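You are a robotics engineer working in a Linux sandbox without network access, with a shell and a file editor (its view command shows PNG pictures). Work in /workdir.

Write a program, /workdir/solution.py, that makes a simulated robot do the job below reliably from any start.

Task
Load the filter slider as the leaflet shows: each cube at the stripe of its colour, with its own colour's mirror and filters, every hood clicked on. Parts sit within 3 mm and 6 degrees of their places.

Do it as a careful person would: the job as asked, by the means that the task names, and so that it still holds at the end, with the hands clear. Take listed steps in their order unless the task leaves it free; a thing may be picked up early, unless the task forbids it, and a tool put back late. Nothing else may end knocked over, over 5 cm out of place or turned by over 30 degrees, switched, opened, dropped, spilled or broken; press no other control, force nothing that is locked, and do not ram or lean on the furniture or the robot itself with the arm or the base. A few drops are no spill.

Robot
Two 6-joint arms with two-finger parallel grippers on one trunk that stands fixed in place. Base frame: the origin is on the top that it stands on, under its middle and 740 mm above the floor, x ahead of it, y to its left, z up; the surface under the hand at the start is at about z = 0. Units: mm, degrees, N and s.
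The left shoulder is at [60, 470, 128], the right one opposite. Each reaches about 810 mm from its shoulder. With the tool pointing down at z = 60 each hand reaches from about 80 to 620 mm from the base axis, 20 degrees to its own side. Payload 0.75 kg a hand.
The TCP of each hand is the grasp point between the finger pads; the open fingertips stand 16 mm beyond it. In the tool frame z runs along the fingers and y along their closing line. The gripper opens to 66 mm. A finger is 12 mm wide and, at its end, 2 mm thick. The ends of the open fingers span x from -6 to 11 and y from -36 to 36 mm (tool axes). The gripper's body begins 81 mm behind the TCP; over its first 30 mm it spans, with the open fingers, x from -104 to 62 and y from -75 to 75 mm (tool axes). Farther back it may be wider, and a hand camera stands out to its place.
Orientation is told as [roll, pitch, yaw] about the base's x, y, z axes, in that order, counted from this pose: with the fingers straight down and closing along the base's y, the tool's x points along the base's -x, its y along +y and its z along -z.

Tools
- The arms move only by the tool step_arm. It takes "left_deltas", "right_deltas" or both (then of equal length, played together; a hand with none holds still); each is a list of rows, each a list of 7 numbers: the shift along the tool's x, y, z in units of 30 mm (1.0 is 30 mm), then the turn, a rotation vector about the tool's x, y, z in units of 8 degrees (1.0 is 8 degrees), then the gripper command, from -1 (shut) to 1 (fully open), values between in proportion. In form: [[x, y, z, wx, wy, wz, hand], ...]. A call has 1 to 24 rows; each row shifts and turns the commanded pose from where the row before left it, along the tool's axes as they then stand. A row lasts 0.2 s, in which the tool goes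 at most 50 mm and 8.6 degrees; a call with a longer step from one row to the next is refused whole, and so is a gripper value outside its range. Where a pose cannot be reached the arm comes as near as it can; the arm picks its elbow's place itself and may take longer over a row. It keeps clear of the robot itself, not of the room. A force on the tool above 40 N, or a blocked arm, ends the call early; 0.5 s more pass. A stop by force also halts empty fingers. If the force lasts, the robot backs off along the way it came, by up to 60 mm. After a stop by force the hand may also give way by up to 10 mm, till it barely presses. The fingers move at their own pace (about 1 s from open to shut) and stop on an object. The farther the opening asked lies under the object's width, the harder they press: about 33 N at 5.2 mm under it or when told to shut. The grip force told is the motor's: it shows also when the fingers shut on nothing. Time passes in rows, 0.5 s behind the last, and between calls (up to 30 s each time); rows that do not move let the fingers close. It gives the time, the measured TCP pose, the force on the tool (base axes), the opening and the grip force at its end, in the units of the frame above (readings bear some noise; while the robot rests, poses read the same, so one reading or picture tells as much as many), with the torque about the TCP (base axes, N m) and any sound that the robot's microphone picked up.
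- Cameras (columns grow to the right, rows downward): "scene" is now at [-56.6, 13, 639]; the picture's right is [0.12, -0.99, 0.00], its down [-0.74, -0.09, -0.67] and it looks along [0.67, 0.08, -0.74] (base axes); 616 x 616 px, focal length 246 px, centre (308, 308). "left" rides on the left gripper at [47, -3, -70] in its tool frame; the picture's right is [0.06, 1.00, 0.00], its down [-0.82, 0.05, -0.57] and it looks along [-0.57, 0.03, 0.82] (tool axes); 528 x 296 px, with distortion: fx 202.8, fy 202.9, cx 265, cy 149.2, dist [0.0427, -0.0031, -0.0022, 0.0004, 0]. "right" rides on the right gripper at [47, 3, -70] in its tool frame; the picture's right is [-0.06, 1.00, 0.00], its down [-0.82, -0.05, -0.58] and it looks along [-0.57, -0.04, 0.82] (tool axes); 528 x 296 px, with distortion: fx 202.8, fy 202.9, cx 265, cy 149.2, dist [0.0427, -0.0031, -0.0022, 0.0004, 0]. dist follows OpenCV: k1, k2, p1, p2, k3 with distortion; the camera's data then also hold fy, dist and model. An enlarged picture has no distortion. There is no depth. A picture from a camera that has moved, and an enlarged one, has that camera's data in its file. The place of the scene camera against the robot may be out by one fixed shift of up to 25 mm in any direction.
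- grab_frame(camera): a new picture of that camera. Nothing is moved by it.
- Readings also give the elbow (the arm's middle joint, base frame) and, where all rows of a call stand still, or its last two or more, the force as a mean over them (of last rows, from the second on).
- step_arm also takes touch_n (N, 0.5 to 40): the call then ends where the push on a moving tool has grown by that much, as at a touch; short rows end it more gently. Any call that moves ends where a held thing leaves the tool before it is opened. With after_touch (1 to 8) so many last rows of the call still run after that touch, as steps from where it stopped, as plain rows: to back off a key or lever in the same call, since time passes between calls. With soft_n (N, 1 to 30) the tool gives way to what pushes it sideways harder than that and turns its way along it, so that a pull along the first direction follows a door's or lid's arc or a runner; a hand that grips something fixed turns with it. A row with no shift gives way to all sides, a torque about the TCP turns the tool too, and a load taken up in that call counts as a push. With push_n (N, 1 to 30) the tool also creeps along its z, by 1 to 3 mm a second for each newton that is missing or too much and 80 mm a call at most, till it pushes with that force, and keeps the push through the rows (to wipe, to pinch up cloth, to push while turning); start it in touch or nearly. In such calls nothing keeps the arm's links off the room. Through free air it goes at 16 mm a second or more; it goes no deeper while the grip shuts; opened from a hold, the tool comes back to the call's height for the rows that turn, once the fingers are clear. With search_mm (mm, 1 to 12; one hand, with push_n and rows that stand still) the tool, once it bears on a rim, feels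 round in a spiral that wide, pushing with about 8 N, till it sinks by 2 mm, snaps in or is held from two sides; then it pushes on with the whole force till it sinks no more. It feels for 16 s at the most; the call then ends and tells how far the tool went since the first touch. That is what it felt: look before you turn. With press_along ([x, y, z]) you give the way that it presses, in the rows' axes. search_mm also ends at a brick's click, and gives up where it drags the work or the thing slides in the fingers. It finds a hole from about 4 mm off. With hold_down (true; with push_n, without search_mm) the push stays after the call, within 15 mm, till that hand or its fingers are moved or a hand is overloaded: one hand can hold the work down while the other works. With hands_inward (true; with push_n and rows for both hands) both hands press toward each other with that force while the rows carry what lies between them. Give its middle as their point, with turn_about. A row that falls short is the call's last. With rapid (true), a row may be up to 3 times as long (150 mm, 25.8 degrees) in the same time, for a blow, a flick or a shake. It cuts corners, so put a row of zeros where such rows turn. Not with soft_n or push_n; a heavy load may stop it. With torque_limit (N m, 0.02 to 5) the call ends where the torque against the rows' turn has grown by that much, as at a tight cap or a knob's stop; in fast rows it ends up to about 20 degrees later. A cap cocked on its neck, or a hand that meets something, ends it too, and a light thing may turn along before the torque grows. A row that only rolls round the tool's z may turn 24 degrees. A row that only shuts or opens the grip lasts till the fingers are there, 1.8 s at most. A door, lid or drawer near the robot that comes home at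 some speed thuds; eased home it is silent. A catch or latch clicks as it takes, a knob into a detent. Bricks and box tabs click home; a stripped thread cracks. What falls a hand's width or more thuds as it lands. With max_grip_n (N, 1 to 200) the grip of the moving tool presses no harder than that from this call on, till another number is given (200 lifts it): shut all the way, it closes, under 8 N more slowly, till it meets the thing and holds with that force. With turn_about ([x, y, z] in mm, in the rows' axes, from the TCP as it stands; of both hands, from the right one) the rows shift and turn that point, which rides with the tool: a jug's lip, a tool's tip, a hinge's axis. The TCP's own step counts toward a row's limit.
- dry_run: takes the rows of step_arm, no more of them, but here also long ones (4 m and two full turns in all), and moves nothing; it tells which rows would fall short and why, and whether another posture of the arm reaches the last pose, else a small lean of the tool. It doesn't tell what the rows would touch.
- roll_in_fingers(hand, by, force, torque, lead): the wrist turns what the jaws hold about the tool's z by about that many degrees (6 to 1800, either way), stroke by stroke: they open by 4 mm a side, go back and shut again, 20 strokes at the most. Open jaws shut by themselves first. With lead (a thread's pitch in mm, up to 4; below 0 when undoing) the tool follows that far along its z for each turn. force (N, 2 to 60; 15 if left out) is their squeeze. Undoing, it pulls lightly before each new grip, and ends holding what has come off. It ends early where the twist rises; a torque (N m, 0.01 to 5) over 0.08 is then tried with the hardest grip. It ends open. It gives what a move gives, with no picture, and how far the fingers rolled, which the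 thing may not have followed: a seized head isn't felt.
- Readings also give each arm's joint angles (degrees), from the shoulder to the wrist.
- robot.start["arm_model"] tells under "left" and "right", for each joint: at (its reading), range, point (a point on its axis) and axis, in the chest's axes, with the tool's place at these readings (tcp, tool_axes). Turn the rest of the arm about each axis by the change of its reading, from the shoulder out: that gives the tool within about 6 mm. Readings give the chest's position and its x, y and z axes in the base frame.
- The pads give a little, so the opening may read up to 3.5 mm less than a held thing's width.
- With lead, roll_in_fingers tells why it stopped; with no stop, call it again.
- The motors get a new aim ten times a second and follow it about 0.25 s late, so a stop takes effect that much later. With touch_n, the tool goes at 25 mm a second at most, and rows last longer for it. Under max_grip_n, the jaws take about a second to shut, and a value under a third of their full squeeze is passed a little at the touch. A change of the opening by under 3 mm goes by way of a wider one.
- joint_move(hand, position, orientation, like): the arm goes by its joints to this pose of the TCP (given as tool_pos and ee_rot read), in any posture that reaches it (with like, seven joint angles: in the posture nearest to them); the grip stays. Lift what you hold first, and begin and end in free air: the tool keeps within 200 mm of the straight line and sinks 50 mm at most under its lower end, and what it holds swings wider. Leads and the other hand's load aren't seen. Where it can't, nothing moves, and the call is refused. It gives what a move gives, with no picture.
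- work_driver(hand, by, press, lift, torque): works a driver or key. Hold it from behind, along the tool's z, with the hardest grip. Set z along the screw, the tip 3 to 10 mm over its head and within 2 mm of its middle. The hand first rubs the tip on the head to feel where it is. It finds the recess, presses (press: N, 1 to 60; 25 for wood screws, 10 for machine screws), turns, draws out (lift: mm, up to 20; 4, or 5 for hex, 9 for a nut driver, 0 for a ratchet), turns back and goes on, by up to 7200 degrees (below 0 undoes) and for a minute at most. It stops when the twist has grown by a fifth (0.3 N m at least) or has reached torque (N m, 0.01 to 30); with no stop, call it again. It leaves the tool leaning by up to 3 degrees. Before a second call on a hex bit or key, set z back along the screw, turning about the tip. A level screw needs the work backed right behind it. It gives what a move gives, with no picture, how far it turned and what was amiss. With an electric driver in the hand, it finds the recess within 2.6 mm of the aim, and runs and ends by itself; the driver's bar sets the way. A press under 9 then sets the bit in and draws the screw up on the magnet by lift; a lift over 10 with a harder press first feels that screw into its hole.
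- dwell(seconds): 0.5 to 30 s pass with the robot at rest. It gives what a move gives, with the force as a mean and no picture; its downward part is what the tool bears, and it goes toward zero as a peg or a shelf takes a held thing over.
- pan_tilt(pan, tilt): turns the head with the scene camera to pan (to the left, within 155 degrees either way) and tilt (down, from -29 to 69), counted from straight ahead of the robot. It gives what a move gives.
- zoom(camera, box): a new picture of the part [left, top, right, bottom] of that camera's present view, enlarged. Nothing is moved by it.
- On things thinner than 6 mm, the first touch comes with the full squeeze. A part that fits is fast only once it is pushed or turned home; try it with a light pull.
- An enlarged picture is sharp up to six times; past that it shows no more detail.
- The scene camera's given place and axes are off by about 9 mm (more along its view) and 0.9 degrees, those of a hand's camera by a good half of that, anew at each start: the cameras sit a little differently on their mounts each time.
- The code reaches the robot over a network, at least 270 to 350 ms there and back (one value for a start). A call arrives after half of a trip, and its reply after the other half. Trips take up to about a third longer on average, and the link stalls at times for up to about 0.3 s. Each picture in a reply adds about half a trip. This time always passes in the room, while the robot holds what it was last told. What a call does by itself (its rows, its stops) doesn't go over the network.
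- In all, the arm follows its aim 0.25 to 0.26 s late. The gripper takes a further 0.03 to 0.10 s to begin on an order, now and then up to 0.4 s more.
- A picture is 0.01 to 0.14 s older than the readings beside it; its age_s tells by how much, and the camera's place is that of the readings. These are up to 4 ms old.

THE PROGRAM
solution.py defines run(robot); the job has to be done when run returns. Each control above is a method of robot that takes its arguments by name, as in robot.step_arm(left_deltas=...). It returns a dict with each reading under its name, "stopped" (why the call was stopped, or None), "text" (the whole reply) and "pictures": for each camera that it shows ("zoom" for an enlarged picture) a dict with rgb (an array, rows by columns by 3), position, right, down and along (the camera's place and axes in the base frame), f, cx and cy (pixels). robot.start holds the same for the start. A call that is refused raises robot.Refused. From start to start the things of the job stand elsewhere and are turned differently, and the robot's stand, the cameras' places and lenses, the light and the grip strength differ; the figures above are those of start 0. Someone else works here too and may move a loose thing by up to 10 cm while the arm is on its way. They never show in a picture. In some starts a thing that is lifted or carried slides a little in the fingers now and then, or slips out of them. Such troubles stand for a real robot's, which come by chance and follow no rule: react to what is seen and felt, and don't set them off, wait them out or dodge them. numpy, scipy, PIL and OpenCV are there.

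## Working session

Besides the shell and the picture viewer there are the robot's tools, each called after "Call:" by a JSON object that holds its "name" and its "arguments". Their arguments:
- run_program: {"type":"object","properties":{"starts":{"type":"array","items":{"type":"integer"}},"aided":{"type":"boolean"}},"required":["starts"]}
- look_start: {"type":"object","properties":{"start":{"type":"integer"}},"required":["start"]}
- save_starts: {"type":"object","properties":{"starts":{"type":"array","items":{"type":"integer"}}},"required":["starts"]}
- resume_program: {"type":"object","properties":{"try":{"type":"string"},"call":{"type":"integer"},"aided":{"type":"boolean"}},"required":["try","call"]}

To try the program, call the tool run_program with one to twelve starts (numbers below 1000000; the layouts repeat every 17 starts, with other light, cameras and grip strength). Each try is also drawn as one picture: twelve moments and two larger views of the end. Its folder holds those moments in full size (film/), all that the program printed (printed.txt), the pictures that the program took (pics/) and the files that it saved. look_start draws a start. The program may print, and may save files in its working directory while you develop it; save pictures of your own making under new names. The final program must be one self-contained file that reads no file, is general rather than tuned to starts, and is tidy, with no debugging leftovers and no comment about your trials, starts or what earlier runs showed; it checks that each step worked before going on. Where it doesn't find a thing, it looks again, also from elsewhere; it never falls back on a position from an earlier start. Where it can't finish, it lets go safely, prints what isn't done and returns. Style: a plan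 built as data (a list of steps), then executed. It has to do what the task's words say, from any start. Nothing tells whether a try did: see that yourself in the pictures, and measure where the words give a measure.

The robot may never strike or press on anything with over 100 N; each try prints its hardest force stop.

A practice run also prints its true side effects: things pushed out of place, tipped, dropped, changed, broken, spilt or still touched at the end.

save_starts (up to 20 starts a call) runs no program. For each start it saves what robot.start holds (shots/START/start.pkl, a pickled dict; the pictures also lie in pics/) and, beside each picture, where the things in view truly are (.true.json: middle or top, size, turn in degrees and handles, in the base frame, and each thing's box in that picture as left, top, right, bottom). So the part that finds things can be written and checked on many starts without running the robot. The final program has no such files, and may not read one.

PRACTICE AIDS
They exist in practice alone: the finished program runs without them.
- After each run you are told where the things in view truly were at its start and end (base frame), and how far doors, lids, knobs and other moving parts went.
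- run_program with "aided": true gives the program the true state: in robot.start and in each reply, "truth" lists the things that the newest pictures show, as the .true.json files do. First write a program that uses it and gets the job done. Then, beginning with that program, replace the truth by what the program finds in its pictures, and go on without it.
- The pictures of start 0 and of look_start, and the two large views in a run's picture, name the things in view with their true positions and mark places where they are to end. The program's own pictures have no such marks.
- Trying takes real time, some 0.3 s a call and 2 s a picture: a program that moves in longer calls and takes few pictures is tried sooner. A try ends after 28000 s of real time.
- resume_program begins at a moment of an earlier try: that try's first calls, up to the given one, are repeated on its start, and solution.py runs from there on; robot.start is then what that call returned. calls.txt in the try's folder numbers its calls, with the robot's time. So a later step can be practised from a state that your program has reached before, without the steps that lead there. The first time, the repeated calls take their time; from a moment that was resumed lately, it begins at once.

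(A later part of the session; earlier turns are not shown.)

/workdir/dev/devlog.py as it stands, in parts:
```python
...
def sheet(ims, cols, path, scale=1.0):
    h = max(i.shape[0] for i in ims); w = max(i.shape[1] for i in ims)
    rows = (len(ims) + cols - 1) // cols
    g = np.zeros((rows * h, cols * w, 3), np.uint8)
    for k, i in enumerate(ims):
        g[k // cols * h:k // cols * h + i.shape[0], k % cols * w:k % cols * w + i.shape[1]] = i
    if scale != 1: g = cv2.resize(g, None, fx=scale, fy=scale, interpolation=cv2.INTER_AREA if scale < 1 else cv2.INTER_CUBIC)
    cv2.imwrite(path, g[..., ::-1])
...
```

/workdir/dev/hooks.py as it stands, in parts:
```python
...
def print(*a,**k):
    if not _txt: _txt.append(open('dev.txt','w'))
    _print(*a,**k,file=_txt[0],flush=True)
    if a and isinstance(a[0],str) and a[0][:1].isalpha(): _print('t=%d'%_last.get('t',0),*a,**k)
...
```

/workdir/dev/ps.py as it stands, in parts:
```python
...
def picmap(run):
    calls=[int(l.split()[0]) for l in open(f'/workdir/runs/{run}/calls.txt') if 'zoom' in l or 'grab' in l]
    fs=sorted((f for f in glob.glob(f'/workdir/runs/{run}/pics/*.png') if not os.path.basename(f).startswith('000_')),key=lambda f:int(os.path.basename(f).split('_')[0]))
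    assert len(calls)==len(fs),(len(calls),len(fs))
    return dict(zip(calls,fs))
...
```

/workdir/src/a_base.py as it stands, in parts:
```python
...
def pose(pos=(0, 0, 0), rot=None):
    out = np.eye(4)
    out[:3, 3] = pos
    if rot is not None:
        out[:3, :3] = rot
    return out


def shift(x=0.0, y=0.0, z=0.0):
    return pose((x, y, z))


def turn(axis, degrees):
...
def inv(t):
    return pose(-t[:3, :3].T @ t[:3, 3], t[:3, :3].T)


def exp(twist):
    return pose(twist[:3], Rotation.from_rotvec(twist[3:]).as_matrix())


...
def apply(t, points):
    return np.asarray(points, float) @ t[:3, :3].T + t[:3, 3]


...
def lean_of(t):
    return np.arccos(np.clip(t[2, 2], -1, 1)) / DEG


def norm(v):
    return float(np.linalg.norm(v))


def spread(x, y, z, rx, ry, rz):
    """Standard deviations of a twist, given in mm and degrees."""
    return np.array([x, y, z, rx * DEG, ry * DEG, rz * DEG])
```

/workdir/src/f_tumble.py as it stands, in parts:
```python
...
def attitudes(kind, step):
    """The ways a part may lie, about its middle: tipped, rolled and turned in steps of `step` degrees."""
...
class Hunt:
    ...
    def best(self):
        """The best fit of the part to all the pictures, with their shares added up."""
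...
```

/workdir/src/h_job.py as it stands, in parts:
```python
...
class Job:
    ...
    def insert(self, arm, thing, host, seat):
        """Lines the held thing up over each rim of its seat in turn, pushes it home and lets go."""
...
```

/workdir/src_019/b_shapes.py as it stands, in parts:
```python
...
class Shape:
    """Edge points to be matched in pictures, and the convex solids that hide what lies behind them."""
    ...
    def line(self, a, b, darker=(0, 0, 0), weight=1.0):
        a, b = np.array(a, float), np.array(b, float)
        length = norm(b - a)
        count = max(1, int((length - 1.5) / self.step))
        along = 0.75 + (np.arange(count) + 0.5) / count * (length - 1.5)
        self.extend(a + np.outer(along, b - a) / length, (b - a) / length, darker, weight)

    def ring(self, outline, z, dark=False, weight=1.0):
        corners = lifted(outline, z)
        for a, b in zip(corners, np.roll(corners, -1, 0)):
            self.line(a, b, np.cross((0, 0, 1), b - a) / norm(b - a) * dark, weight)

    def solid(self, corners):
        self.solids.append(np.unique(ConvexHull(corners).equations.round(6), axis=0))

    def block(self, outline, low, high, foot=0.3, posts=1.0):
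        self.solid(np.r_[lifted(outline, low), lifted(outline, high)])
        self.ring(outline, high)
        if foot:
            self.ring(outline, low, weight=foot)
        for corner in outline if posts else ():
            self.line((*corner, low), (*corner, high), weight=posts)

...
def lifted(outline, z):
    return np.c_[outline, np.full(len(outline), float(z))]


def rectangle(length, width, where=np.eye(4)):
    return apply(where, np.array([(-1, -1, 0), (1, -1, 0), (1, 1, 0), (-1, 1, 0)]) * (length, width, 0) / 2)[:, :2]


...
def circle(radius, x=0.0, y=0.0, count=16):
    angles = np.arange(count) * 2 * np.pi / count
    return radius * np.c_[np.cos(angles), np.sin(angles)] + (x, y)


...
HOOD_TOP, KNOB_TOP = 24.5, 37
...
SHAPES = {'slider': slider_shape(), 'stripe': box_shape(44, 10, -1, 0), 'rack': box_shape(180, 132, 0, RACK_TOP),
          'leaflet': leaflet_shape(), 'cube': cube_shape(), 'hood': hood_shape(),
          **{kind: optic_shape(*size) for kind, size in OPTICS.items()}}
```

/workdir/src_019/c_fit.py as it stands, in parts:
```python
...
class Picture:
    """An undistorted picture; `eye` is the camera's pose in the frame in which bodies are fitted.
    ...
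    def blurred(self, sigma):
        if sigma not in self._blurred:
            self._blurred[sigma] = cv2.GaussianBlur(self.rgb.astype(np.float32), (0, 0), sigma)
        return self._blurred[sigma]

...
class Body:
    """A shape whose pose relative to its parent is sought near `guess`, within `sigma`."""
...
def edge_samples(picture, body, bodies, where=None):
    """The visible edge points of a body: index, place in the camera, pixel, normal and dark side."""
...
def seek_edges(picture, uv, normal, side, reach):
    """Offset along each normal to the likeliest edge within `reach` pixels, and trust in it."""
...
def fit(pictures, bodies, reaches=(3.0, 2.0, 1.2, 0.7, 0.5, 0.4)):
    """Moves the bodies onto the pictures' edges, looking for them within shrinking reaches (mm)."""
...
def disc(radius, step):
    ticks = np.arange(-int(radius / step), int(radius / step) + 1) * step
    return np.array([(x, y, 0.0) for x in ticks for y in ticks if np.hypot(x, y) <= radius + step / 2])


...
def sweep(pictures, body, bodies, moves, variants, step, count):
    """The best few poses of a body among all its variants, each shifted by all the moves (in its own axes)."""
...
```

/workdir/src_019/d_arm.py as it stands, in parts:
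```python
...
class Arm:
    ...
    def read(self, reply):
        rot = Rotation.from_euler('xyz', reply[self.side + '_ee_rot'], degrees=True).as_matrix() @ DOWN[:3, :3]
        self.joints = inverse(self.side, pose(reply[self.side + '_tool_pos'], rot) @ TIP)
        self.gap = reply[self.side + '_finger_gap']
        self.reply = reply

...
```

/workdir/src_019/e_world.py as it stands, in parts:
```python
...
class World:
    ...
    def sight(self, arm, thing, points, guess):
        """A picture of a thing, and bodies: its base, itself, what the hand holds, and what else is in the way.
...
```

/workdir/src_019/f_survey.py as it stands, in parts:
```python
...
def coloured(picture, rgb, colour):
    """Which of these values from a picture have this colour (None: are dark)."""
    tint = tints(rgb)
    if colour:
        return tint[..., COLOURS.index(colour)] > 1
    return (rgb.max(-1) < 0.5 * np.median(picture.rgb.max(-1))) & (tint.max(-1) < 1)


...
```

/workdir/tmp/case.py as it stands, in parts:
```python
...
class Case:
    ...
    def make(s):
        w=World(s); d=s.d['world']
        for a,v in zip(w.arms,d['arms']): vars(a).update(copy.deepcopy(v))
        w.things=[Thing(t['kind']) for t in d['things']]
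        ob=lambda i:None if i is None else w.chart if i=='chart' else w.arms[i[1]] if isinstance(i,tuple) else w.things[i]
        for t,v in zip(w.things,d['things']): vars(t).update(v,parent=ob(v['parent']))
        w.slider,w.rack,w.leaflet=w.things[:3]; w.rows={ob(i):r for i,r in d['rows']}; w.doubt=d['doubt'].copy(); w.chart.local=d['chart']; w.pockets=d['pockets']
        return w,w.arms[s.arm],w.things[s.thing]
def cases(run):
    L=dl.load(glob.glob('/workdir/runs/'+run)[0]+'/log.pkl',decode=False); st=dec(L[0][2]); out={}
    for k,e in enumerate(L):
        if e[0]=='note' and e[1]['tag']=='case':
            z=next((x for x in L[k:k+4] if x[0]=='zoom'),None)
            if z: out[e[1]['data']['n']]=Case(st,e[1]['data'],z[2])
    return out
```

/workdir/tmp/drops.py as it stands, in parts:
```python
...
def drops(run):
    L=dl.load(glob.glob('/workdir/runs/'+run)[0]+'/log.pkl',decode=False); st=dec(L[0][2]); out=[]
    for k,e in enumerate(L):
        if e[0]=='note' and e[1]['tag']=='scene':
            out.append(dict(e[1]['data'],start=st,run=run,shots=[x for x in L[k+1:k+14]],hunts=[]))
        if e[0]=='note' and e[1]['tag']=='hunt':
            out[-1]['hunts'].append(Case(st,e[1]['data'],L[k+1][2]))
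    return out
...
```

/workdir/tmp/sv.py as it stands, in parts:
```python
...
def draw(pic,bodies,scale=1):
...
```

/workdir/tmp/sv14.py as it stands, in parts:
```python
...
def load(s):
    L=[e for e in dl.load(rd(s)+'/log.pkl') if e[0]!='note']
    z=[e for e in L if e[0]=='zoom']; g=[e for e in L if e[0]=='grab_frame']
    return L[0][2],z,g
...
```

View /workdir/tmp/a.png

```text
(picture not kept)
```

```bash
cd /workdir && cat tmp/drops.py; cat tmp/find.py | head -60; cat dev/drop.py dev/exp6.py; cat dev/devlog.py; ls tmp | tr '\n' ' '
```

```text
exec(open('/workdir/tmp/case.py').read())
def drops(run):
    L=dl.load(glob.glob('/workdir/runs/'+run)[0]+'/log.pkl',decode=False); st=dec(L[0][2]); out=[]
    for k,e in enumerate(L):
        if e[0]=='note' and e[1]['tag']=='scene':
            out.append(dict(e[1]['data'],start=st,run=run,shots=[x for x in L[k+1:k+14]],hunts=[]))
        if e[0]=='note' and e[1]['tag']=='hunt':
            out[-1]['hunts'].append(Case(st,e[1]['data'],L[k+1][2]))
    return out
RUNS=['017_start%d'%s for s in (220,228,221,222,223,224)]
exec(open('/workdir/tmp/drops.py').read())
import os
if not os.path.exists('tmp/dropcases.pkl'):
    D=[d for r in RUNS for d in drops(r) if d['hunts']]
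    pickle.dump([[(c.start,c.d,c.z) for c in d['hunts']] for d in D],open('tmp/dropcases.pkl','wb'))
D=pickle.load(open('tmp/dropcases.pkl','rb')); os.makedirs('tmp/fo',exist_ok=True)
ks=eval(sys.argv[1])
for k in ks:
    for v,a in enumerate(D[k]):
        c=Case(*a); w,arm,t=c.make(); t0=time.time()
        best,pic,sc=search_fallen(w,arm,t,c.spot)
        mid=apply(best.pose,(0,0,SIZES[t.kind][2]/2)); tr=c.truth[0] if c.truth else dict(centre=(0,0,0),tilt=-1)
        s='%d.%d %s %d/%d=%.2f tilt %.0f/%d'%(k,v,t,best.found,best.seen,best.share,lean_of(best.pose),tr['tilt'])
        print(s,mid-tr['centre'],'%.0fs'%(time.time()-t0),flush=True)
        im=draw(pic,[best]+sc,1.5); h=cv2.resize(pic.heeded,im.shape[1::-1])>0; im[~h]=im[~h]*.7
        cv2.putText(im,s,(4,24),0,.8,(255,255,255),2); cv2.imwrite('tmp/fo/%d.%d.jpg'%(k,v),im[...,::-1])
# ---- dev: fakes slip-outs by opening the fingers in mid-carry
_rng=np.random.default_rng(); _drop={'left':None,'which':lambda thing:False,'job':None}
class _Dropper(_dl.Recorder):
    def step_arm(self,**kw):
        call=_dl.Recorder.__getattr__(self,'step_arm'); (key,rows),=kw.items()
        if _drop['left'] is None or rows[0][6]>-0.99: return call(**kw)
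        way=np.cumsum([30*norm(r[:3])+0.6*8*norm(r[3:6])+3 for r in rows])
        if way[-1]<_drop['left']: _drop['left']-=way[-1]; return call(**kw)
        j=int(np.searchsorted(way,_drop['left'])); _drop['left']=None
        w=_drop['job'].grip.width; rows=[list(r) for r in rows[:j+2]][:22]+[[0]*7]*2
        for r in rows[min(j,21):]: r[6]=min(1,(w+10)/33-1)
        call(**{key:rows}); rep=call(**{key:[[0,0,0,0,0,0,-1]]*3})
        return dict(rep,stopped='FAKE: the held thing left the tool')
_take1=Job.take
def _take(self,arm,thing,grip,*a):
    _drop['job']=self; _take1(self,arm,thing,grip,*a)
    if _drop['which'](thing):
        far=norm((self.world.slider.pose-thing.pose)[:2,3]) if thing.kind in OPTICS else 250
        _drop['left']=_rng.uniform(0,far+230); print('DROP planned for',thing,'after %.0f'%_drop['left'])
Job.take=_take
_let1=Job.let_go
def _let(self,*a): _drop['left']=None; _let1(self,*a)
Job.let_go=_let
# normal job with a faked slip-out at the first take of about half of the parts
_Robot=_Dropper; _had=set(); MOST_TROUBLES=4
def _which(t):
    first=id(t) not in _had; _had.add(id(t)); return first and _rng.random()<(0.45 if t.kind in OPTICS else 0.5)
_drop['which']=_which
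"""Development only: records every call and reply of a try."""
import pickle, cv2, numpy as np
class Recorder:
    def __init__(self, robot, path='log.pkl'):
        self._r = robot; self._f = open(path, 'wb'); self.Refused = robot.Refused; self.start = robot.start
        self._dump('start', {}, robot.start)
    def _dump(self, name, kw, rep):
        if isinstance(rep, dict):
            rep = dict(rep)
            rep['pictures'] = {c: dict(p, rgb=cv2.imencode('.png', p['rgb'])[1]) for c, p in rep.get('pictures', {}).items()}
        pickle.dump((name, kw, rep), self._f); self._f.flush()
    def note(self, tag, data):
        self._dump('note', {'tag': tag, 'data': data}, None)
    def __getattr__(self, name):
        fn = getattr(self._r, name)
        def call(**kw):
            try:
                rep = fn(**kw)
            except self.Refused as e:
                self._dump(name, kw, 'REFUSED ' + str(e)); raise
            self._dump(name, kw, rep); return rep
        return call
def load(path, decode=True):
    out = []
    with open(path, 'rb') as f:
        while True:
            try: name, kw, rep = pickle.load(f)
            except (EOFError, pickle.UnpicklingError): break
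            if decode and isinstance(rep, dict):
                for p in rep['pictures'].values(): p['rgb'] = cv2.imdecode(p['rgb'], -1)
            out.append((name, kw, rep))
    return out
def sheet(ims, cols, path, scale=1.0):
    h = max(i.shape[0] for i in ims); w = max(i.shape[1] for i in ims)
    rows = (len(ims) + cols - 1) // cols
    g = np.zeros((rows * h, cols * w, 3), np.uint8)
    for k, i in enumerate(ims):
        g[k // cols * h:k // cols * h + i.shape[0], k % cols * w:k % cols * w + i.shape[1]] = i
    if scale != 1: g = cv2.resize(g, None, fx=scale, fy=scale, interpolation=cv2.INTER_AREA if scale < 1 else cv2.INTER_CUBIC)
    cv2.imwrite(path, g[..., ::-1])
def plot(panels, path, w=1300, h=170):
    """panels: list of (title, [(xs, ys, colour, line?)])"""
    ims = []
    for title, series in panels:
        im = np.full((h, w, 3), 255, np.uint8)
        X = np.concatenate([s[0] for s in series]); Y = np.concatenate([s[1] for s in series])
        fx = lambda x: 45 + (np.asarray(x) - X.min()) / max(np.ptp(X), 1e-9) * (w - 55)
        fy = lambda y: h - 8 - (np.asarray(y) - Y.min()) / max(np.ptp(Y), 1e-9) * (h - 16)
        st = min((s for s in (.05, .1, .2, .5, 1, 2, 5, 10, 20, 50, 100) if np.ptp(Y) / s < 7), default=200)
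        for y in np.arange(np.ceil(Y.min() / st) * st, Y.max(), st):
            cv2.line(im, (45, int(fy(y))), (w, int(fy(y))), (220,) * 3); cv2.putText(im, '%g' % round(y, 2), (2, int(fy(y)) + 4), 0, .4, (0, 0, 0))
        for xs, ys, c, line in series:
            P = np.rint(np.c_[fx(xs), fy(ys)]).astype(np.int32)
            if line: cv2.polylines(im, [P], False, c, 1, cv2.LINE_AA)
            for p in P: cv2.circle(im, tuple(p), 1 if line else 2, c, -1)
        cv2.putText(im, title, (50, 14), 0, .5, (0, 0, 0)); im[-1] = 0; ims.append(im)
    sheet(ims, 1, path)
a.png an1.py an2.py an3.py b.png bp.py brief.sh c.png case.py cases_014_start105.pkl cases_014_start112.pkl dropcases.pkl drops.py f.pkl ff.py ff14.py find.py fing.py fing2.py fo fov.py fr.pkl fr.py fr2.py grid0.png grid1.png grid2.png h4_1_0.8.pkl h4_4_0.8.pkl held.py held2.py held3.py held4.py held5.py heldcases.pkl heldres_1_5.pkl heldres_3_5.pkl heldres_5_5.pkl inno.py kin.py lags.py map100.pkl map101.pkl map102.pkl map103.pkl map104.pkl map105.pkl map106.pkl map107.pkl map108.pkl map109.pkl map110.pkl map111.pkl map112.pkl map113.pkl map114.pkl map115.pkl map116.pkl mc.py mc1.png mc2.png meas.py meas2.py meas3.py meas4.py o1 o2 oldmaps pl.py r1.txt r105.txt r112.txt r2.txt rack.py reach.py replay.py resc.py ring.py ring2.py sl.py slides.py src_v1 sv.py sv1.py sv14.py sv2.py sv3.py views.pkl 
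```

```bash
cd /workdir && cat tmp/case.py; grep -h "HUNT" runs/018_start23*/dev.txt | sed -E 's/ +/ /g' | cut -c1-200; grep -h "hunt" runs/018_start23*/dev.txt; python - <<'E'
import pickle
D=pickle.load(open('/workdir/tmp/dropcases.pkl','rb'))
for k,d in enumerate(D):
    s,dd,z=d[0]
    t=dd['world']['things'][dd['thing']]
    if t['kind'] in('hood','cube'): print(k,t['kind'],t['colour'],len(d),[(u['centre'],u['tilt']) for u in dd['truth']][:1])
E
```

```text
exec(open('/workdir/tmp/sv.py').read())
import pickle,time
np.set_printoptions(precision=2)
def tw(T): e=log(T); return np.r_[e[:3],e[3:]/DEG]
def dec(rep): return dict(rep,pictures={c:dict(p,rgb=cv2.imdecode(p['rgb'],-1)) for c,p in rep['pictures'].items()})
class Case:
    def __init__(s,start,note,zoom): s.start,s.d,s.z=start,note,zoom; s.__dict__.update(note)
    def zoom(s,**kw): return dec(s.z)
    def make(s):
        w=World(s); d=s.d['world']
        for a,v in zip(w.arms,d['arms']): vars(a).update(copy.deepcopy(v))
        w.things=[Thing(t['kind']) for t in d['things']]
        ob=lambda i:None if i is None else w.chart if i=='chart' else w.arms[i[1]] if isinstance(i,tuple) else w.things[i]
        for t,v in zip(w.things,d['things']): vars(t).update(v,parent=ob(v['parent']))
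        w.slider,w.rack,w.leaflet=w.things[:3]; w.rows={ob(i):r for i,r in d['rows']}; w.doubt=d['doubt'].copy(); w.chart.local=d['chart']; w.pockets=d['pockets']
        return w,w.arms[s.arm],w.things[s.thing]
def cases(run):
    L=dl.load(glob.glob('/workdir/runs/'+run)[0]+'/log.pkl',decode=False); st=dec(L[0][2]); out={}
    for k,e in enumerate(L):
        if e[0]=='note' and e[1]['tag']=='case':
            z=next((x for x in L[k:k+4] if x[0]=='zoom'),None)
            if z: out[e[1]['data']['n']]=Case(st,e[1]['data'],z[2])
    return out
 HUNT 74 [351.96 127.79] 5 views 938/1283=0.73 [331.16 114.31 35.3 ] tilt 0 truth [([333.0, 112.0, 37.0], 0)] 53s
 HUNT 98 [217.08 275.79] 5 views 948/1110=0.85 [206.9 280.3 18.81] tilt 90 truth [([212.0, 279.0, 20.0], 90)] 13s
 HUNT 120 [217.58 194.62] 5 views 1222/1501=0.81 [208.24 186.73 2.23] tilt 91 truth [([213.0, 187.0, 3.0], 90)] 13s
 HUNT 149 [265.36 177.14] 5 views 1229/1512=0.81 [267.25 195.03 0.71] tilt 91 truth [([271.0, 192.0, 3.0], 90)] 14s
 HUNT 191 [375.29 76.55] 5 views 625/988=0.63 [352. 66.99 52.02] tilt 37 truth [([353.0, 68.0, 54.0], 38)] 47s
 HUNT 225 [ 480.95 -329.26] 5 views 1122/1218=0.92 [ 476.01 -323.83 15.1 ] tilt 2 truth [([481.0, -331.0, 19.0], 0)] 6s
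 HUNT 1 [ 306. -206.] 4 views 767/839=0.91 [ 297.32 -201.53 17.2 ] tilt 1 truth [([292.0, -200.0, 19.0], 0)] 6s
 HUNT 9 [306.47 -99.64] 4 views 380/582=0.65 [304.58 -99.88 28.74] tilt 173 truth [([298.0, -97.0, 30.0], 173)] 76s
 HUNT 31 [349.32 -23.63] 4 views 0/0=0.00 [ 0. 0. 18.] tilt 0 truth [] 47s
 HUNT 32 [ 313.15 -155.58] 4 views 1048/1506=0.70 [ 295.26 -149.63 33.99] tilt 57 truth [([293.0, -148.0, 35.0], 57)] 79s
 HUNT 41 [261.1 12.63] 5 views 1783/2238=0.80 [250.59 10.6 24.23] tilt 19 truth [([247.0, 12.0, 26.0], 19)] 101s
 HUNT 56 [308.95 -83.03] 4 views 974/1353=0.72 [ 302.59 -108.36 62.12] tilt 0 truth [([300.0, -107.0, 63.0], 0), ([298.0, -96.0, 27.0], 0)] 89s
 HUNT 83 [354.27 325.34] 5 views 0/0=0.00 [ 0. 0. 22.] tilt 0 truth [] 28s
 HUNT 84 [320.97 61.06] 5 views 892/1250=0.71 [317.42 73.48 66.63] tilt 0 truth [([315.0, 73.0, 67.0], 0)] 57s
 HUNT 99 [269.08 56.14] 5 views 1135/1452=0.78 [261.92 49.69 8.6 ] tilt 97 truth [([260.0, 49.0, 10.0], 96), ([318.0, 62.0, 37.0], 0)] 59s
 HUNT 108 [239.5 341.16] 4 views 0/0=0.00 [ 0. 0. 22.] tilt 0 truth [] 22s
 HUNT 109 [269.64 476.13] 5 views 1395/1528=0.91 [268.76 496.66 0.24] tilt 90 truth [([268.0, 494.0, 3.0], 90)] 9s
 HUNT 133 [239.38 341.43] 4 views 0/0=0.00 [ 0. 0. 22.] tilt 0 truth [] 21s
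 HUNT 134 [311.41 -14.64] 5 views 651/1037=0.63 [310.78 -15.6 54.39] tilt 50 truth [([308.0, -18.0, 55.0], 50)] 51s
 HUNT 159 [191.33 170.67] 5 views 1251/1395=0.90 [185.83 188.4 1.56] tilt 90 truth [([184.0, 188.0, 3.0], 90)] 6s
 HUNT 180 [365.35 221.45] 5 views 989/1272=0.78 [366.51 241.97 18.77] tilt 91 truth [([365.0, 242.0, 20.0], 90)] 38s
 HUNT 200 [248.33 92.7 ] 5 views 1182/1389=0.85 [255.77 92.26 20.54] tilt 0 truth [([255.0, 92.0, 22.0], 0)] 11s
 HUNT 215 [311.41 176.49] 5 views 1288/1458=0.88 [307.2 174.48 20.84] tilt 0 truth [([305.0, 174.0, 22.0], 0)] 14s
 HUNT 239 [ 277.79 -216.46] 4 views 935/960=0.97 [ 278.37 -215.17 16.97] tilt 0 truth [([277.0, -216.0, 19.0], 0)] 11s
  > hunt red narrow filter t=514
  > hunt blue narrow filter t=752
  > hunt red wide filter t=1012
  > hunt green wide filter t=1322
  > hunt hood t=1749
  > hunt hood t=2102
  > hunt hood t=16
  > hunt red cube t=183
  > hunt green cube t=427
  > hunt green cube t=654
  > hunt blue cube t=839
  > hunt green mirror t=1121
  > hunt blue mirror t=1355
  > hunt blue mirror t=1536
  > hunt blue mirror t=1837
  > hunt green narrow filter t=2150
  > hunt blue narrow filter t=2360
  > hunt red wide filter t=2595
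  > hunt green wide filter t=2779
  > hunt hood t=3006
0 cube red 2 [([309.0, -119.0, 28.0], 90)]
1 cube green 2 [([244.0, -153.0, 18.0], 0)]
2 cube green 2 [([245.0, -128.0, 18.0], 0)]
3 cube blue 2 [([224.0, 36.0, 33.0], 0)]
4 cube green 2 [([227.0, -143.0, 18.0], 0)]
5 cube red 2 [([216.0, 51.0, 30.0], 7)]
6 cube green 2 [([106.0, -157.0, 54.0], 0)]
16 hood None 2 [([369.0, -88.0, 19.0], 0)]
25 hood None 2 [([160.0, 11.0, 20.0], 149)]
35 hood None 2 [([195.0, -169.0, 20.0], 150)]
44 hood None 2 [([311.0, -131.0, 23.0], 9)]
```

```bash
cd /workdir && cat tmp/sv.py | head -30; cat > tmp/flip0.py <<'E'
exec(open('/workdir/tmp/drops.py').read())
import json; sys.path.insert(0,'/workdir/dev'); from ps import picmap
def runpic(run,n,m={}):
    if run not in m: m[run]=picmap(run)
    f=m[run][n]; d=json.load(open(f[:-4]+'.json')); d['rgb']=cv2.imread(f)[...,::-1].copy(); p=Picture(d); p.eye=p.told; return p
def single(p,kind,keep,spot=None):
    mask=coloured(p,p.blurred(0.7),None)
    n,lab,st,cen=cv2.connectedComponentsWithStats(cv2.erode(mask.astype(np.uint8),np.ones((9,9),np.uint8)))
    k=1+np.argmin(np.linalg.norm(cen[1:]-p.size/2,axis=1)+1000*(st[1:,4]<1500))
    ray=p.eye[:3,:3]@np.r_[(cen[k]-p.centre)/p.f,1]; size=np.sqrt(st[k,4]); d=p.f*58/size
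    mid=p.eye[:3,3]+ray*d
    places=np.concatenate([disc(12,3)@p.eye[:3,:3].T+ray*z for z in range(-30,31,6)])
    start=Body(SHAPES[kind],pose(mid)); best=None
    att=[a for a in attitudes(kind,18) if keep(a)]
    for move in sweep([p],start,[start],places,att,3,20):
        b=Body(SHAPES[kind],start.pose@move,spread(8,8,8,8,8,8)); fit([p],[b],(5,4,3,2.5,2,1.2,.7,.5))
        if best is None or b.merit>best.merit: best=b
    return best
if __name__=='__main__':
    out=[]
    for n in (550,553,556,559,562,566,568,570,652,654,656):
        p=runpic('019_start300',n); b=single(p,'hood',lambda a:lean_of(a)>120); print(n,b.found,b.seen,lean_of(b.pose),b.pose[:3,3]); out.append((n,p,b.pose))
    pickle.dump([(n,T) for n,p,T in out],open('tmp/flip300.pkl','wb'))
    dl.sheet([draw(p,[Body(SHAPES['hood'],T)],1) for n,p,T in out],3,'tmp/a.png',.9)
E
python tmp/flip0.py
```

```text
import sys,glob; sys.path.insert(0,'/workdir/dev')
import devlog as dl
exec('\n'.join(open(f).read() for f in sorted(glob.glob('/workdir/src/*.py'))))
np.set_printoptions(precision=1,suppress=True,linewidth=200)
def rd(s): return glob.glob('/workdir/runs/01[23]_start%d'%s)[0]
def load(s):
    L=[e for e in dl.load(rd(s)+'/log.pkl') if e[0]!='note']
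    z=[e for e in L if e[0]=='zoom']; g=[e for e in L if e[0]=='grab_frame']
    return L[0][2],z,g
def mosaic_of(z):
    P=[e[2]['pictures']['zoom'] for e in z]
    d=dict(P[0]); d['rgb']=np.vstack([np.hstack([p['rgb'] for p in P[4*j:4*j+4]]) for j in range(2)])
    p=Picture(d); p.eye=p.told; return p
def tiles_eq(z,full):
    P=[e[2]['pictures']['zoom'] for e in z]; out=[]
    for e,p in zip(z,P):
        l,t,r,b=e[1]['box']; ref=full['rgb'][t:b,l:r].astype(float); sm=cv2.resize(p['rgb'],ref.shape[1::-1],interpolation=cv2.INTER_AREA).astype(float)
        ok=(ref.max(2)<245)&(sm.max(2)<245)&(sm.min(2)>20)
        out.append(np.clip(p['rgb']*np.median(ref[ok]/sm[ok]),0,255).astype(np.uint8))
    d=dict(P[0]); d['rgb']=np.vstack([np.hstack(out[4*j:4*j+4]) for j in range(2)])
    p=Picture(d); p.eye=p.told; return p
def draw(pic,bodies,scale=1):
    im=cv2.resize(pic.rgb,None,fx=scale,fy=scale,interpolation=cv2.INTER_CUBIC)
    for b in bodies:
        if not b.matched: continue
        i,l,uv,n,side=edge_samples(pic,b,bodies)
        if not len(i): continue
        off,tr=seek_edges(pic,uv,n,side,3)
        for p,o,t in zip(uv,off,tr):
            cv2.circle(im,tuple(np.rint(((p+.5)*scale-.5)*16).astype(int)),14,(255,255,0) if t>.25 and abs(o)<1.1 else (255,0,255),-1,cv2.LINE_AA,4)
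550 285.0 384.0 138.58681370149327 [ 479.97 -327.8    26.72]
553 258.0 389.0 148.28658711839944 [ 487.09 -318.2    27.75]
556 272.0 374.0 143.48641366942925 [ 505.54 -320.84  -13.01]
559 216.0 389.0 145.94859467125238 [ 499.76 -332.51   28.24]
562 225.0 333.0 148.56954394579776 [ 489.77 -335.44   31.18]
566 89.0 124.0 124.03098254220654 [ 488.18 -328.89   78.51]
568 236.0 338.0 145.07076990537993 [ 497.83 -324.05   26.98]
570 205.0 338.0 176.68987220130967 [ 489.96 -326.39   26.84]
652 258.0 338.0 177.07504549276462 [ 142.11 -201.34   30.57]
654 235.0 338.0 177.04859479915407 [ 142.61 -200.28   30.52]
656 212.0 338.0 136.03069928899112 [ 135.93 -204.87   11.46]
```

View /workdir/tmp/a.png

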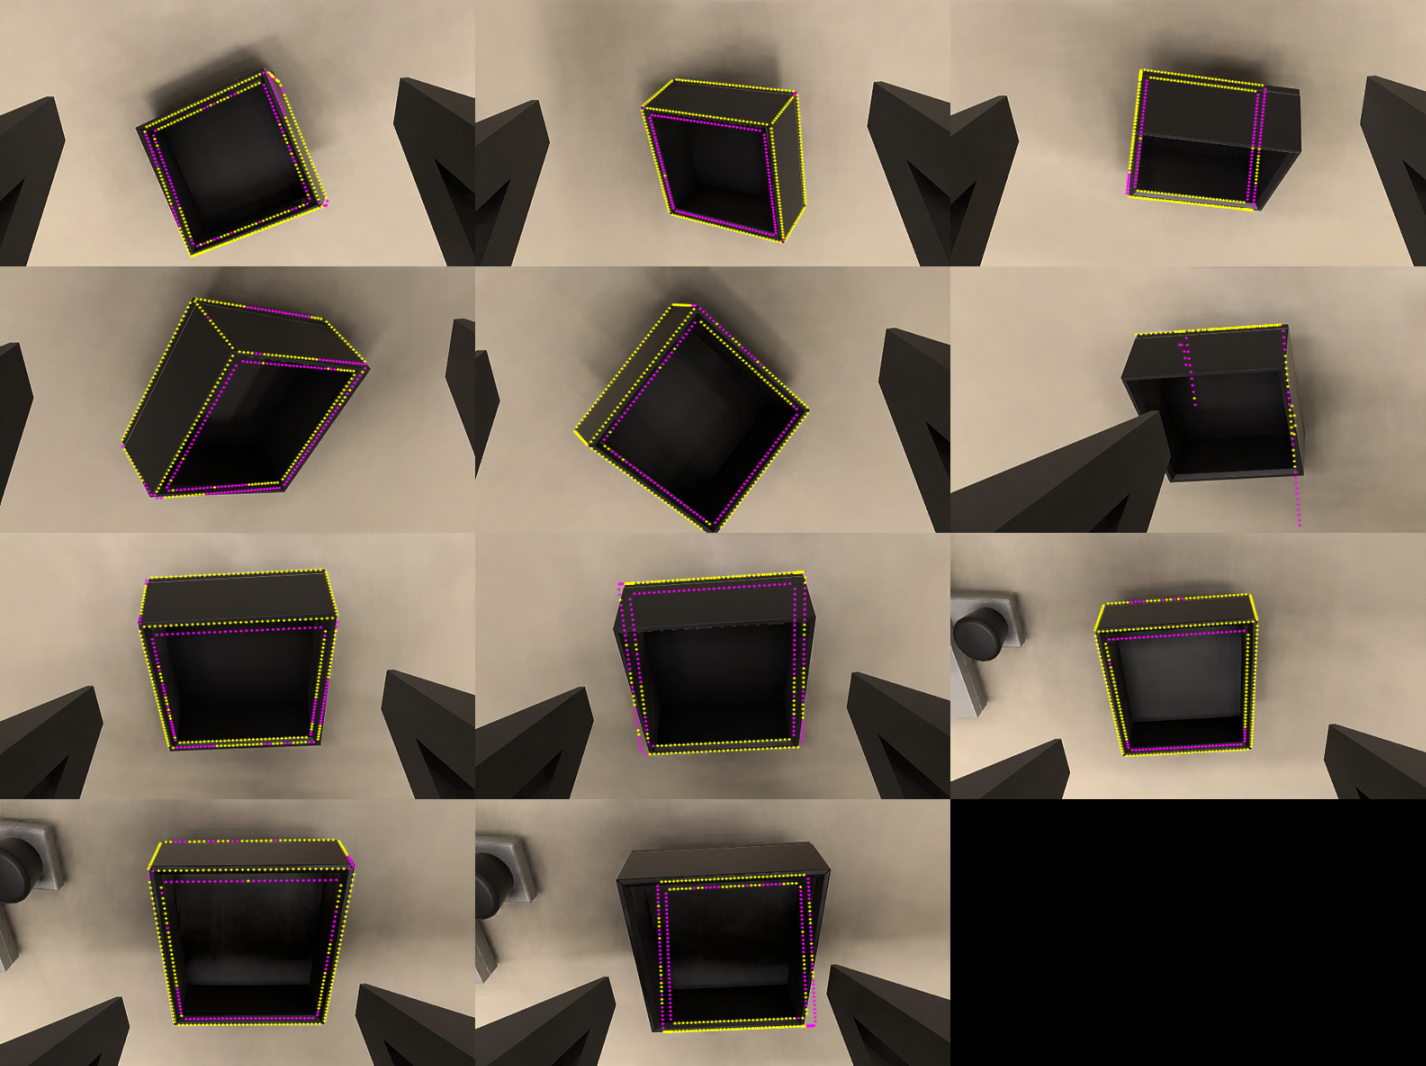

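```bash
cd /workdir && cat > tmp/flip1.py <<'E'
__name__='x'
exec(open('/workdir/tmp/flip0.py').read())
ims=[]
for n in (553,568,652,654):
    p=runpic('019_start300',n); im=p.rgb[:,130:400].astype(float); im=np.clip(255*(im/70)**0.7,0,255).astype(np.uint8)
    ims.append(cv2.resize(im,None,fx=2.2,fy=2.2,interpolation=cv2.INTER_CUBIC))
dl.sheet(ims,2,'tmp/a.png')
E
python tmp/flip1.py
```

```text
(no output)
```

View /workdir/tmp/a.png

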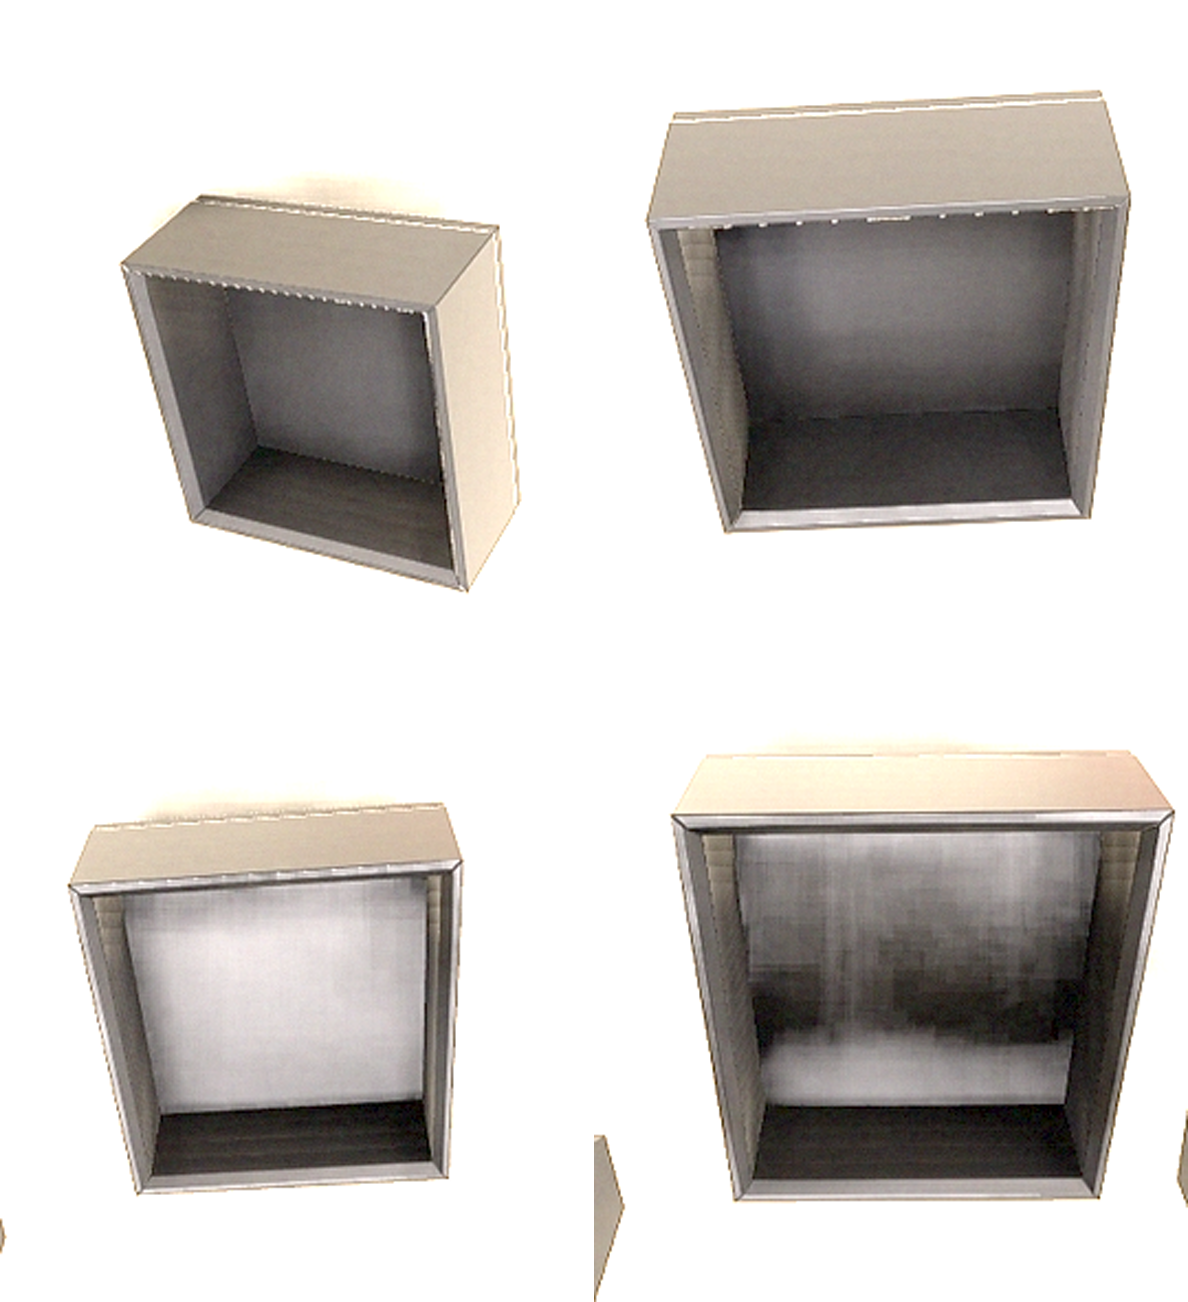

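```bash
cd /workdir && cat > tmp/flip2.py <<'E'
__name__='x'
exec(open('/workdir/tmp/flip0.py').read())
def box(h=24.5):
    s=Shape(); s.block(rectangle(56,56),0,h,foot=1.0); return s
T=dict(pickle.load(open('tmp/flip300.pkl','rb'))); P={}
for n in (550,553,559,562,568,652,654):
    p=runpic('019_start300',n); best=None
    for k in range(12):
        r=np.random.default_rng(k); b=Body(box(),T[n]@exp(r.normal(size=6)*spread(1,1,1.5,4,4,1)*(k>0)),spread(8,8,8,8,8,8)); fit([p],[b],(5,4,3,2.5,2,1.2,.7,.5,.4,.4))
        if best is None or b.merit>best.merit: best=b
    print(n,best.found,best.seen); P[n]=(p,best.pose)
pickle.dump({n:T for n,(p,T) in P.items()},open('tmp/flip300b.pkl','wb'))
def score(w,z,dark,far):
    f=s=0
    for n,(p,T) in P.items():
        sh=Shape(); sh.ring(rectangle(w,w),z,dark=dark); b=Body(sh,T)
        i,l,uv,nn,side=edge_samples(p,b,[b]); eye=apply(inv(T),p.eye[:3,3]); pt=sh.points[i]
        at=pt+(eye-pt)*((2.3-pt[:,2:])/(eye[2]-pt[:,2:])); ok=np.abs(at[:,:2]).max(1)<25.01 if far else np.ones(len(i),bool)
        off,tr=seek_edges(p,uv[ok],nn[ok],side[ok],2.5); f+=((tr>.25)&(np.abs(off)<.8)).sum(); s+=ok.sum()
    return 100*f/s
for dark in (True,False):
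  print('dark',dark)
  for w in (49,49.5,50,50.5,51,52): print(w,np.array([score(w,z,dark,False) for z in np.arange(0,5,.5)]).round().astype(int))
print('floor')
for w in (49,49.5,50,50.5,51): print(w,np.array([score(w,z,False,True) for z in np.arange(19,24.5,.5)]).round().astype(int))
dl.sheet([draw(p,[Body(box(),T)],1) for n,(p,T) in P.items()],3,'tmp/a.png',.8)
E
python tmp/flip2.py
```

```text
550 202.0 210.0
553 257.0 261.0
559 260.0 261.0
562 198.0 205.0
568 179.0 210.0
652 203.0 210.0
654 197.0 210.0
dark True
49 [21 21 35 27 14 24 25 30 26 19]
49.5 [25 23 37 39 17 21 20 21 16 18]
50 [19 22 26 61 51 21 14 11 12 21]
50.5 [11 13 23 48 62 32 25 19 26 22]
51 [ 7 11 18 18 44 39 26 37 33 29]
52 [15 12  8  4 14 33 29 21 27 24]
dark False
49 [24 25 38 30 16 25 27 32 28 21]
49.5 [29 28 40 42 19 22 21 23 19 23]
50 [23 25 30 65 54 26 19 16 16 26]
50.5 [12 17 27 50 66 35 32 25 33 30]
51 [10 16 21 21 47 43 30 40 40 33]
52 [19 12  9  4 16 35 31 21 26 25]
floor
49 [32 39 35 28 37 30 10 14 14 19 20]
49.5 [30 34 41 40 41 50 32 14 14 17 19]
50 [29 30 33 38 43 53 53 32 25 26 24]
50.5 [27 25 29 35 36 48 60 53 42 37 36]
51 [25 23 24 26 32 31 41 51 46 41 40]
```

```bash
cd /workdir && cat > tmp/flip3.py <<'E'
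__name__='x'
exec(open('/workdir/tmp/flip0.py').read())
def hood(mode):
    if mode==0: return SHAPES['hood']
    shape = Shape()
    if mode==1:
        shape.solid(np.r_[lifted(rectangle(56,56),1.75),lifted(rectangle(56,56),HOOD_TOP)])
    else:
        for yaw in (0,90,180,270):
            shape.solid(apply(turn('z',yaw),[(x,y,z) for y in (-28,28) for x,z in ((28,0),(27,0),(25.1,1.75),(25.1,HOOD_TOP),(28,HOOD_TOP))]))
        shape.solid(np.r_[lifted(rectangle(56,56),22),lifted(rectangle(56,56),HOOD_TOP)])
        shape.ring(rectangle(50.2,50.2),22)
    shape.ring(rectangle(56,56),HOOD_TOP)
    for c in rectangle(56,56): shape.line((*c,0),(*c,HOOD_TOP))
    shape.ring(rectangle(56, 56), 0, dark=True)
    shape.ring(rectangle(50.2, 50.2), 1.75, dark=True)
    shape.solid(np.r_[lifted(circle(8), HOOD_TOP), lifted(circle(8), KNOB_TOP)])
    shape.ring(circle(8), KNOB_TOP - 1, weight=0.5)
    return shape
FL=shift(z=HOOD_TOP)@turn('x',180)
data=[('300.%d'%n,runpic('019_start300',n),T) for n,T in pickle.load(open('tmp/flip300b.pkl','rb')).items()]
for run in ('016_start204','016_start209','016_start212','018_start230'):
    cs=cases(run); k=0
    for n,c in cs.items():
        if c.fn=='see' and c.d['world']['things'][c.thing]['kind']=='hood' and c.d['world']['things'][c.thing]['parent'] is None and k<9:
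            k+=1
            if k%3==1:
                w,arm,t=c.make(); pic,base,body,load,oth=w.sight(arm,t,*c.args) if len(c.args)==2 else w.sight(arm,t,c.args[0] if c.args else None,None)
                data.append(('%s.%d'%(run[-3:],n),pic,body.pose))
for name,p,T in data:
    row=[]
    for mode in (0,1,2):
        for F in (np.eye(4),FL):
            b=Body(hood(mode),T@F,spread(1,1,1,1,1,1)); fit([p],[b],(2,1.2,.7,.5)); row.append('%3d/%3d %4d'%(b.found,b.seen,b.merit))
        row[-1]+=' |'
    print('%8s'%name,*row)
E
python tmp/flip3.py
```

```text
 300.550 254/338  152 203/215  138 | 290/340  188 203/215  138 | 359/432  229 203/215  138 |
 300.553 258/389  141 257/265  178 | 386/390  269 257/265  178 | 431/438  299 257/265  178 |
 300.559 265/389  148 259/265  179 | 377/390  260 259/266  179 | 422/433  292 259/265  179 |
 300.562 226/333  126 199/209  136 | 274/334  173 199/209  136 | 337/419  211 199/209  136 |
 300.568 221/338  119 190/214  125 | 232/340  130 190/214  125 | 279/416  154 190/214  125 |
 300.652 257/338  155 203/214  138 | 307/340  205 203/214  138 | 357/424  229 203/214  138 |
 300.654 258/338  156 200/214  135 | 317/340  215 200/214  135 | 392/426  264 200/214  135 |
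 204.118 212/214  148 202/338  100 | 212/214  148 204/340  102 | 212/214  148 204/428   75 |
 204.122 204/214  139 205/338  103 | 204/214  139 206/340  104 | 204/214  139 208/428   79 |
 204.135 203/214  139 203/338  101 | 203/214  139 208/340  106 | 203/214  139 214/428   85 |
 209.130 213/215  148 213/338  111 | 213/215  148 222/340  120 | 213/215  148 233/432  103 |
 209.134 212/214  148 209/338  107 | 212/214  148 214/340  112 | 212/214  148 213/430   84 |
 209.137 244/265  164 231/389  114 | 244/265  164 230/390  113 | 244/265  164 234/449   99 |
 212.112 211/214  146 210/338  108 | 211/214  146 212/340  110 | 211/214  146 214/424   86 |
 212.124 213/214  148 201/338   99 | 213/214  148 204/340  102 | 213/214  148 204/428   75 |
 212.135 212/214  147 200/338   98 | 212/214  147 202/340  100 | 212/214  147 200/430   71 |
 230.184 212/214  147 210/338  108 | 212/214  147 212/340  110 | 212/214  147 213/426   85 |
 230.192  91/126   53  90/199   30 |  91/126   53  88/198   28 |  91/126   53  88/247   13 |
 230.206 213/214  148 210/338  108 | 213/214  148 211/340  109 | 213/214  148 217/428   88 |
```

```bash
cd /workdir && for s in 300 302 305 306 307; do echo $s $(grep -n "joint_move" runs/019_start$s/calls.txt | awk '{split($1,a,":"); printf "%s@%d ", a[2], $2}'); done; for s in 300 305 306 307; do n=$(grep joint_move runs/019_start$s/calls.txt | sed -n 3p | cut -d' ' -f1); echo $s $n $(awk -v n=$n '$1<n && $4=="zoom"{print $1}' runs/019_start$s/calls.txt | tail -4); done
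```

```text
300 1@1 3@6 109@213 534@1104 583@1222 605@1257 627@1292 738@1476 760@1519 784@1567 810@1621 835@1667 861@1726
302 1@1 3@5 566@1139 635@1287
305 1@1 3@6 82@168
306 1@1 3@5 160@342
307 1@0 3@4 33@78
300 109 81 85 87 95
305 82 68 70 74 78
306 160 145 147 152 156
307 33 23 24 27 29
```

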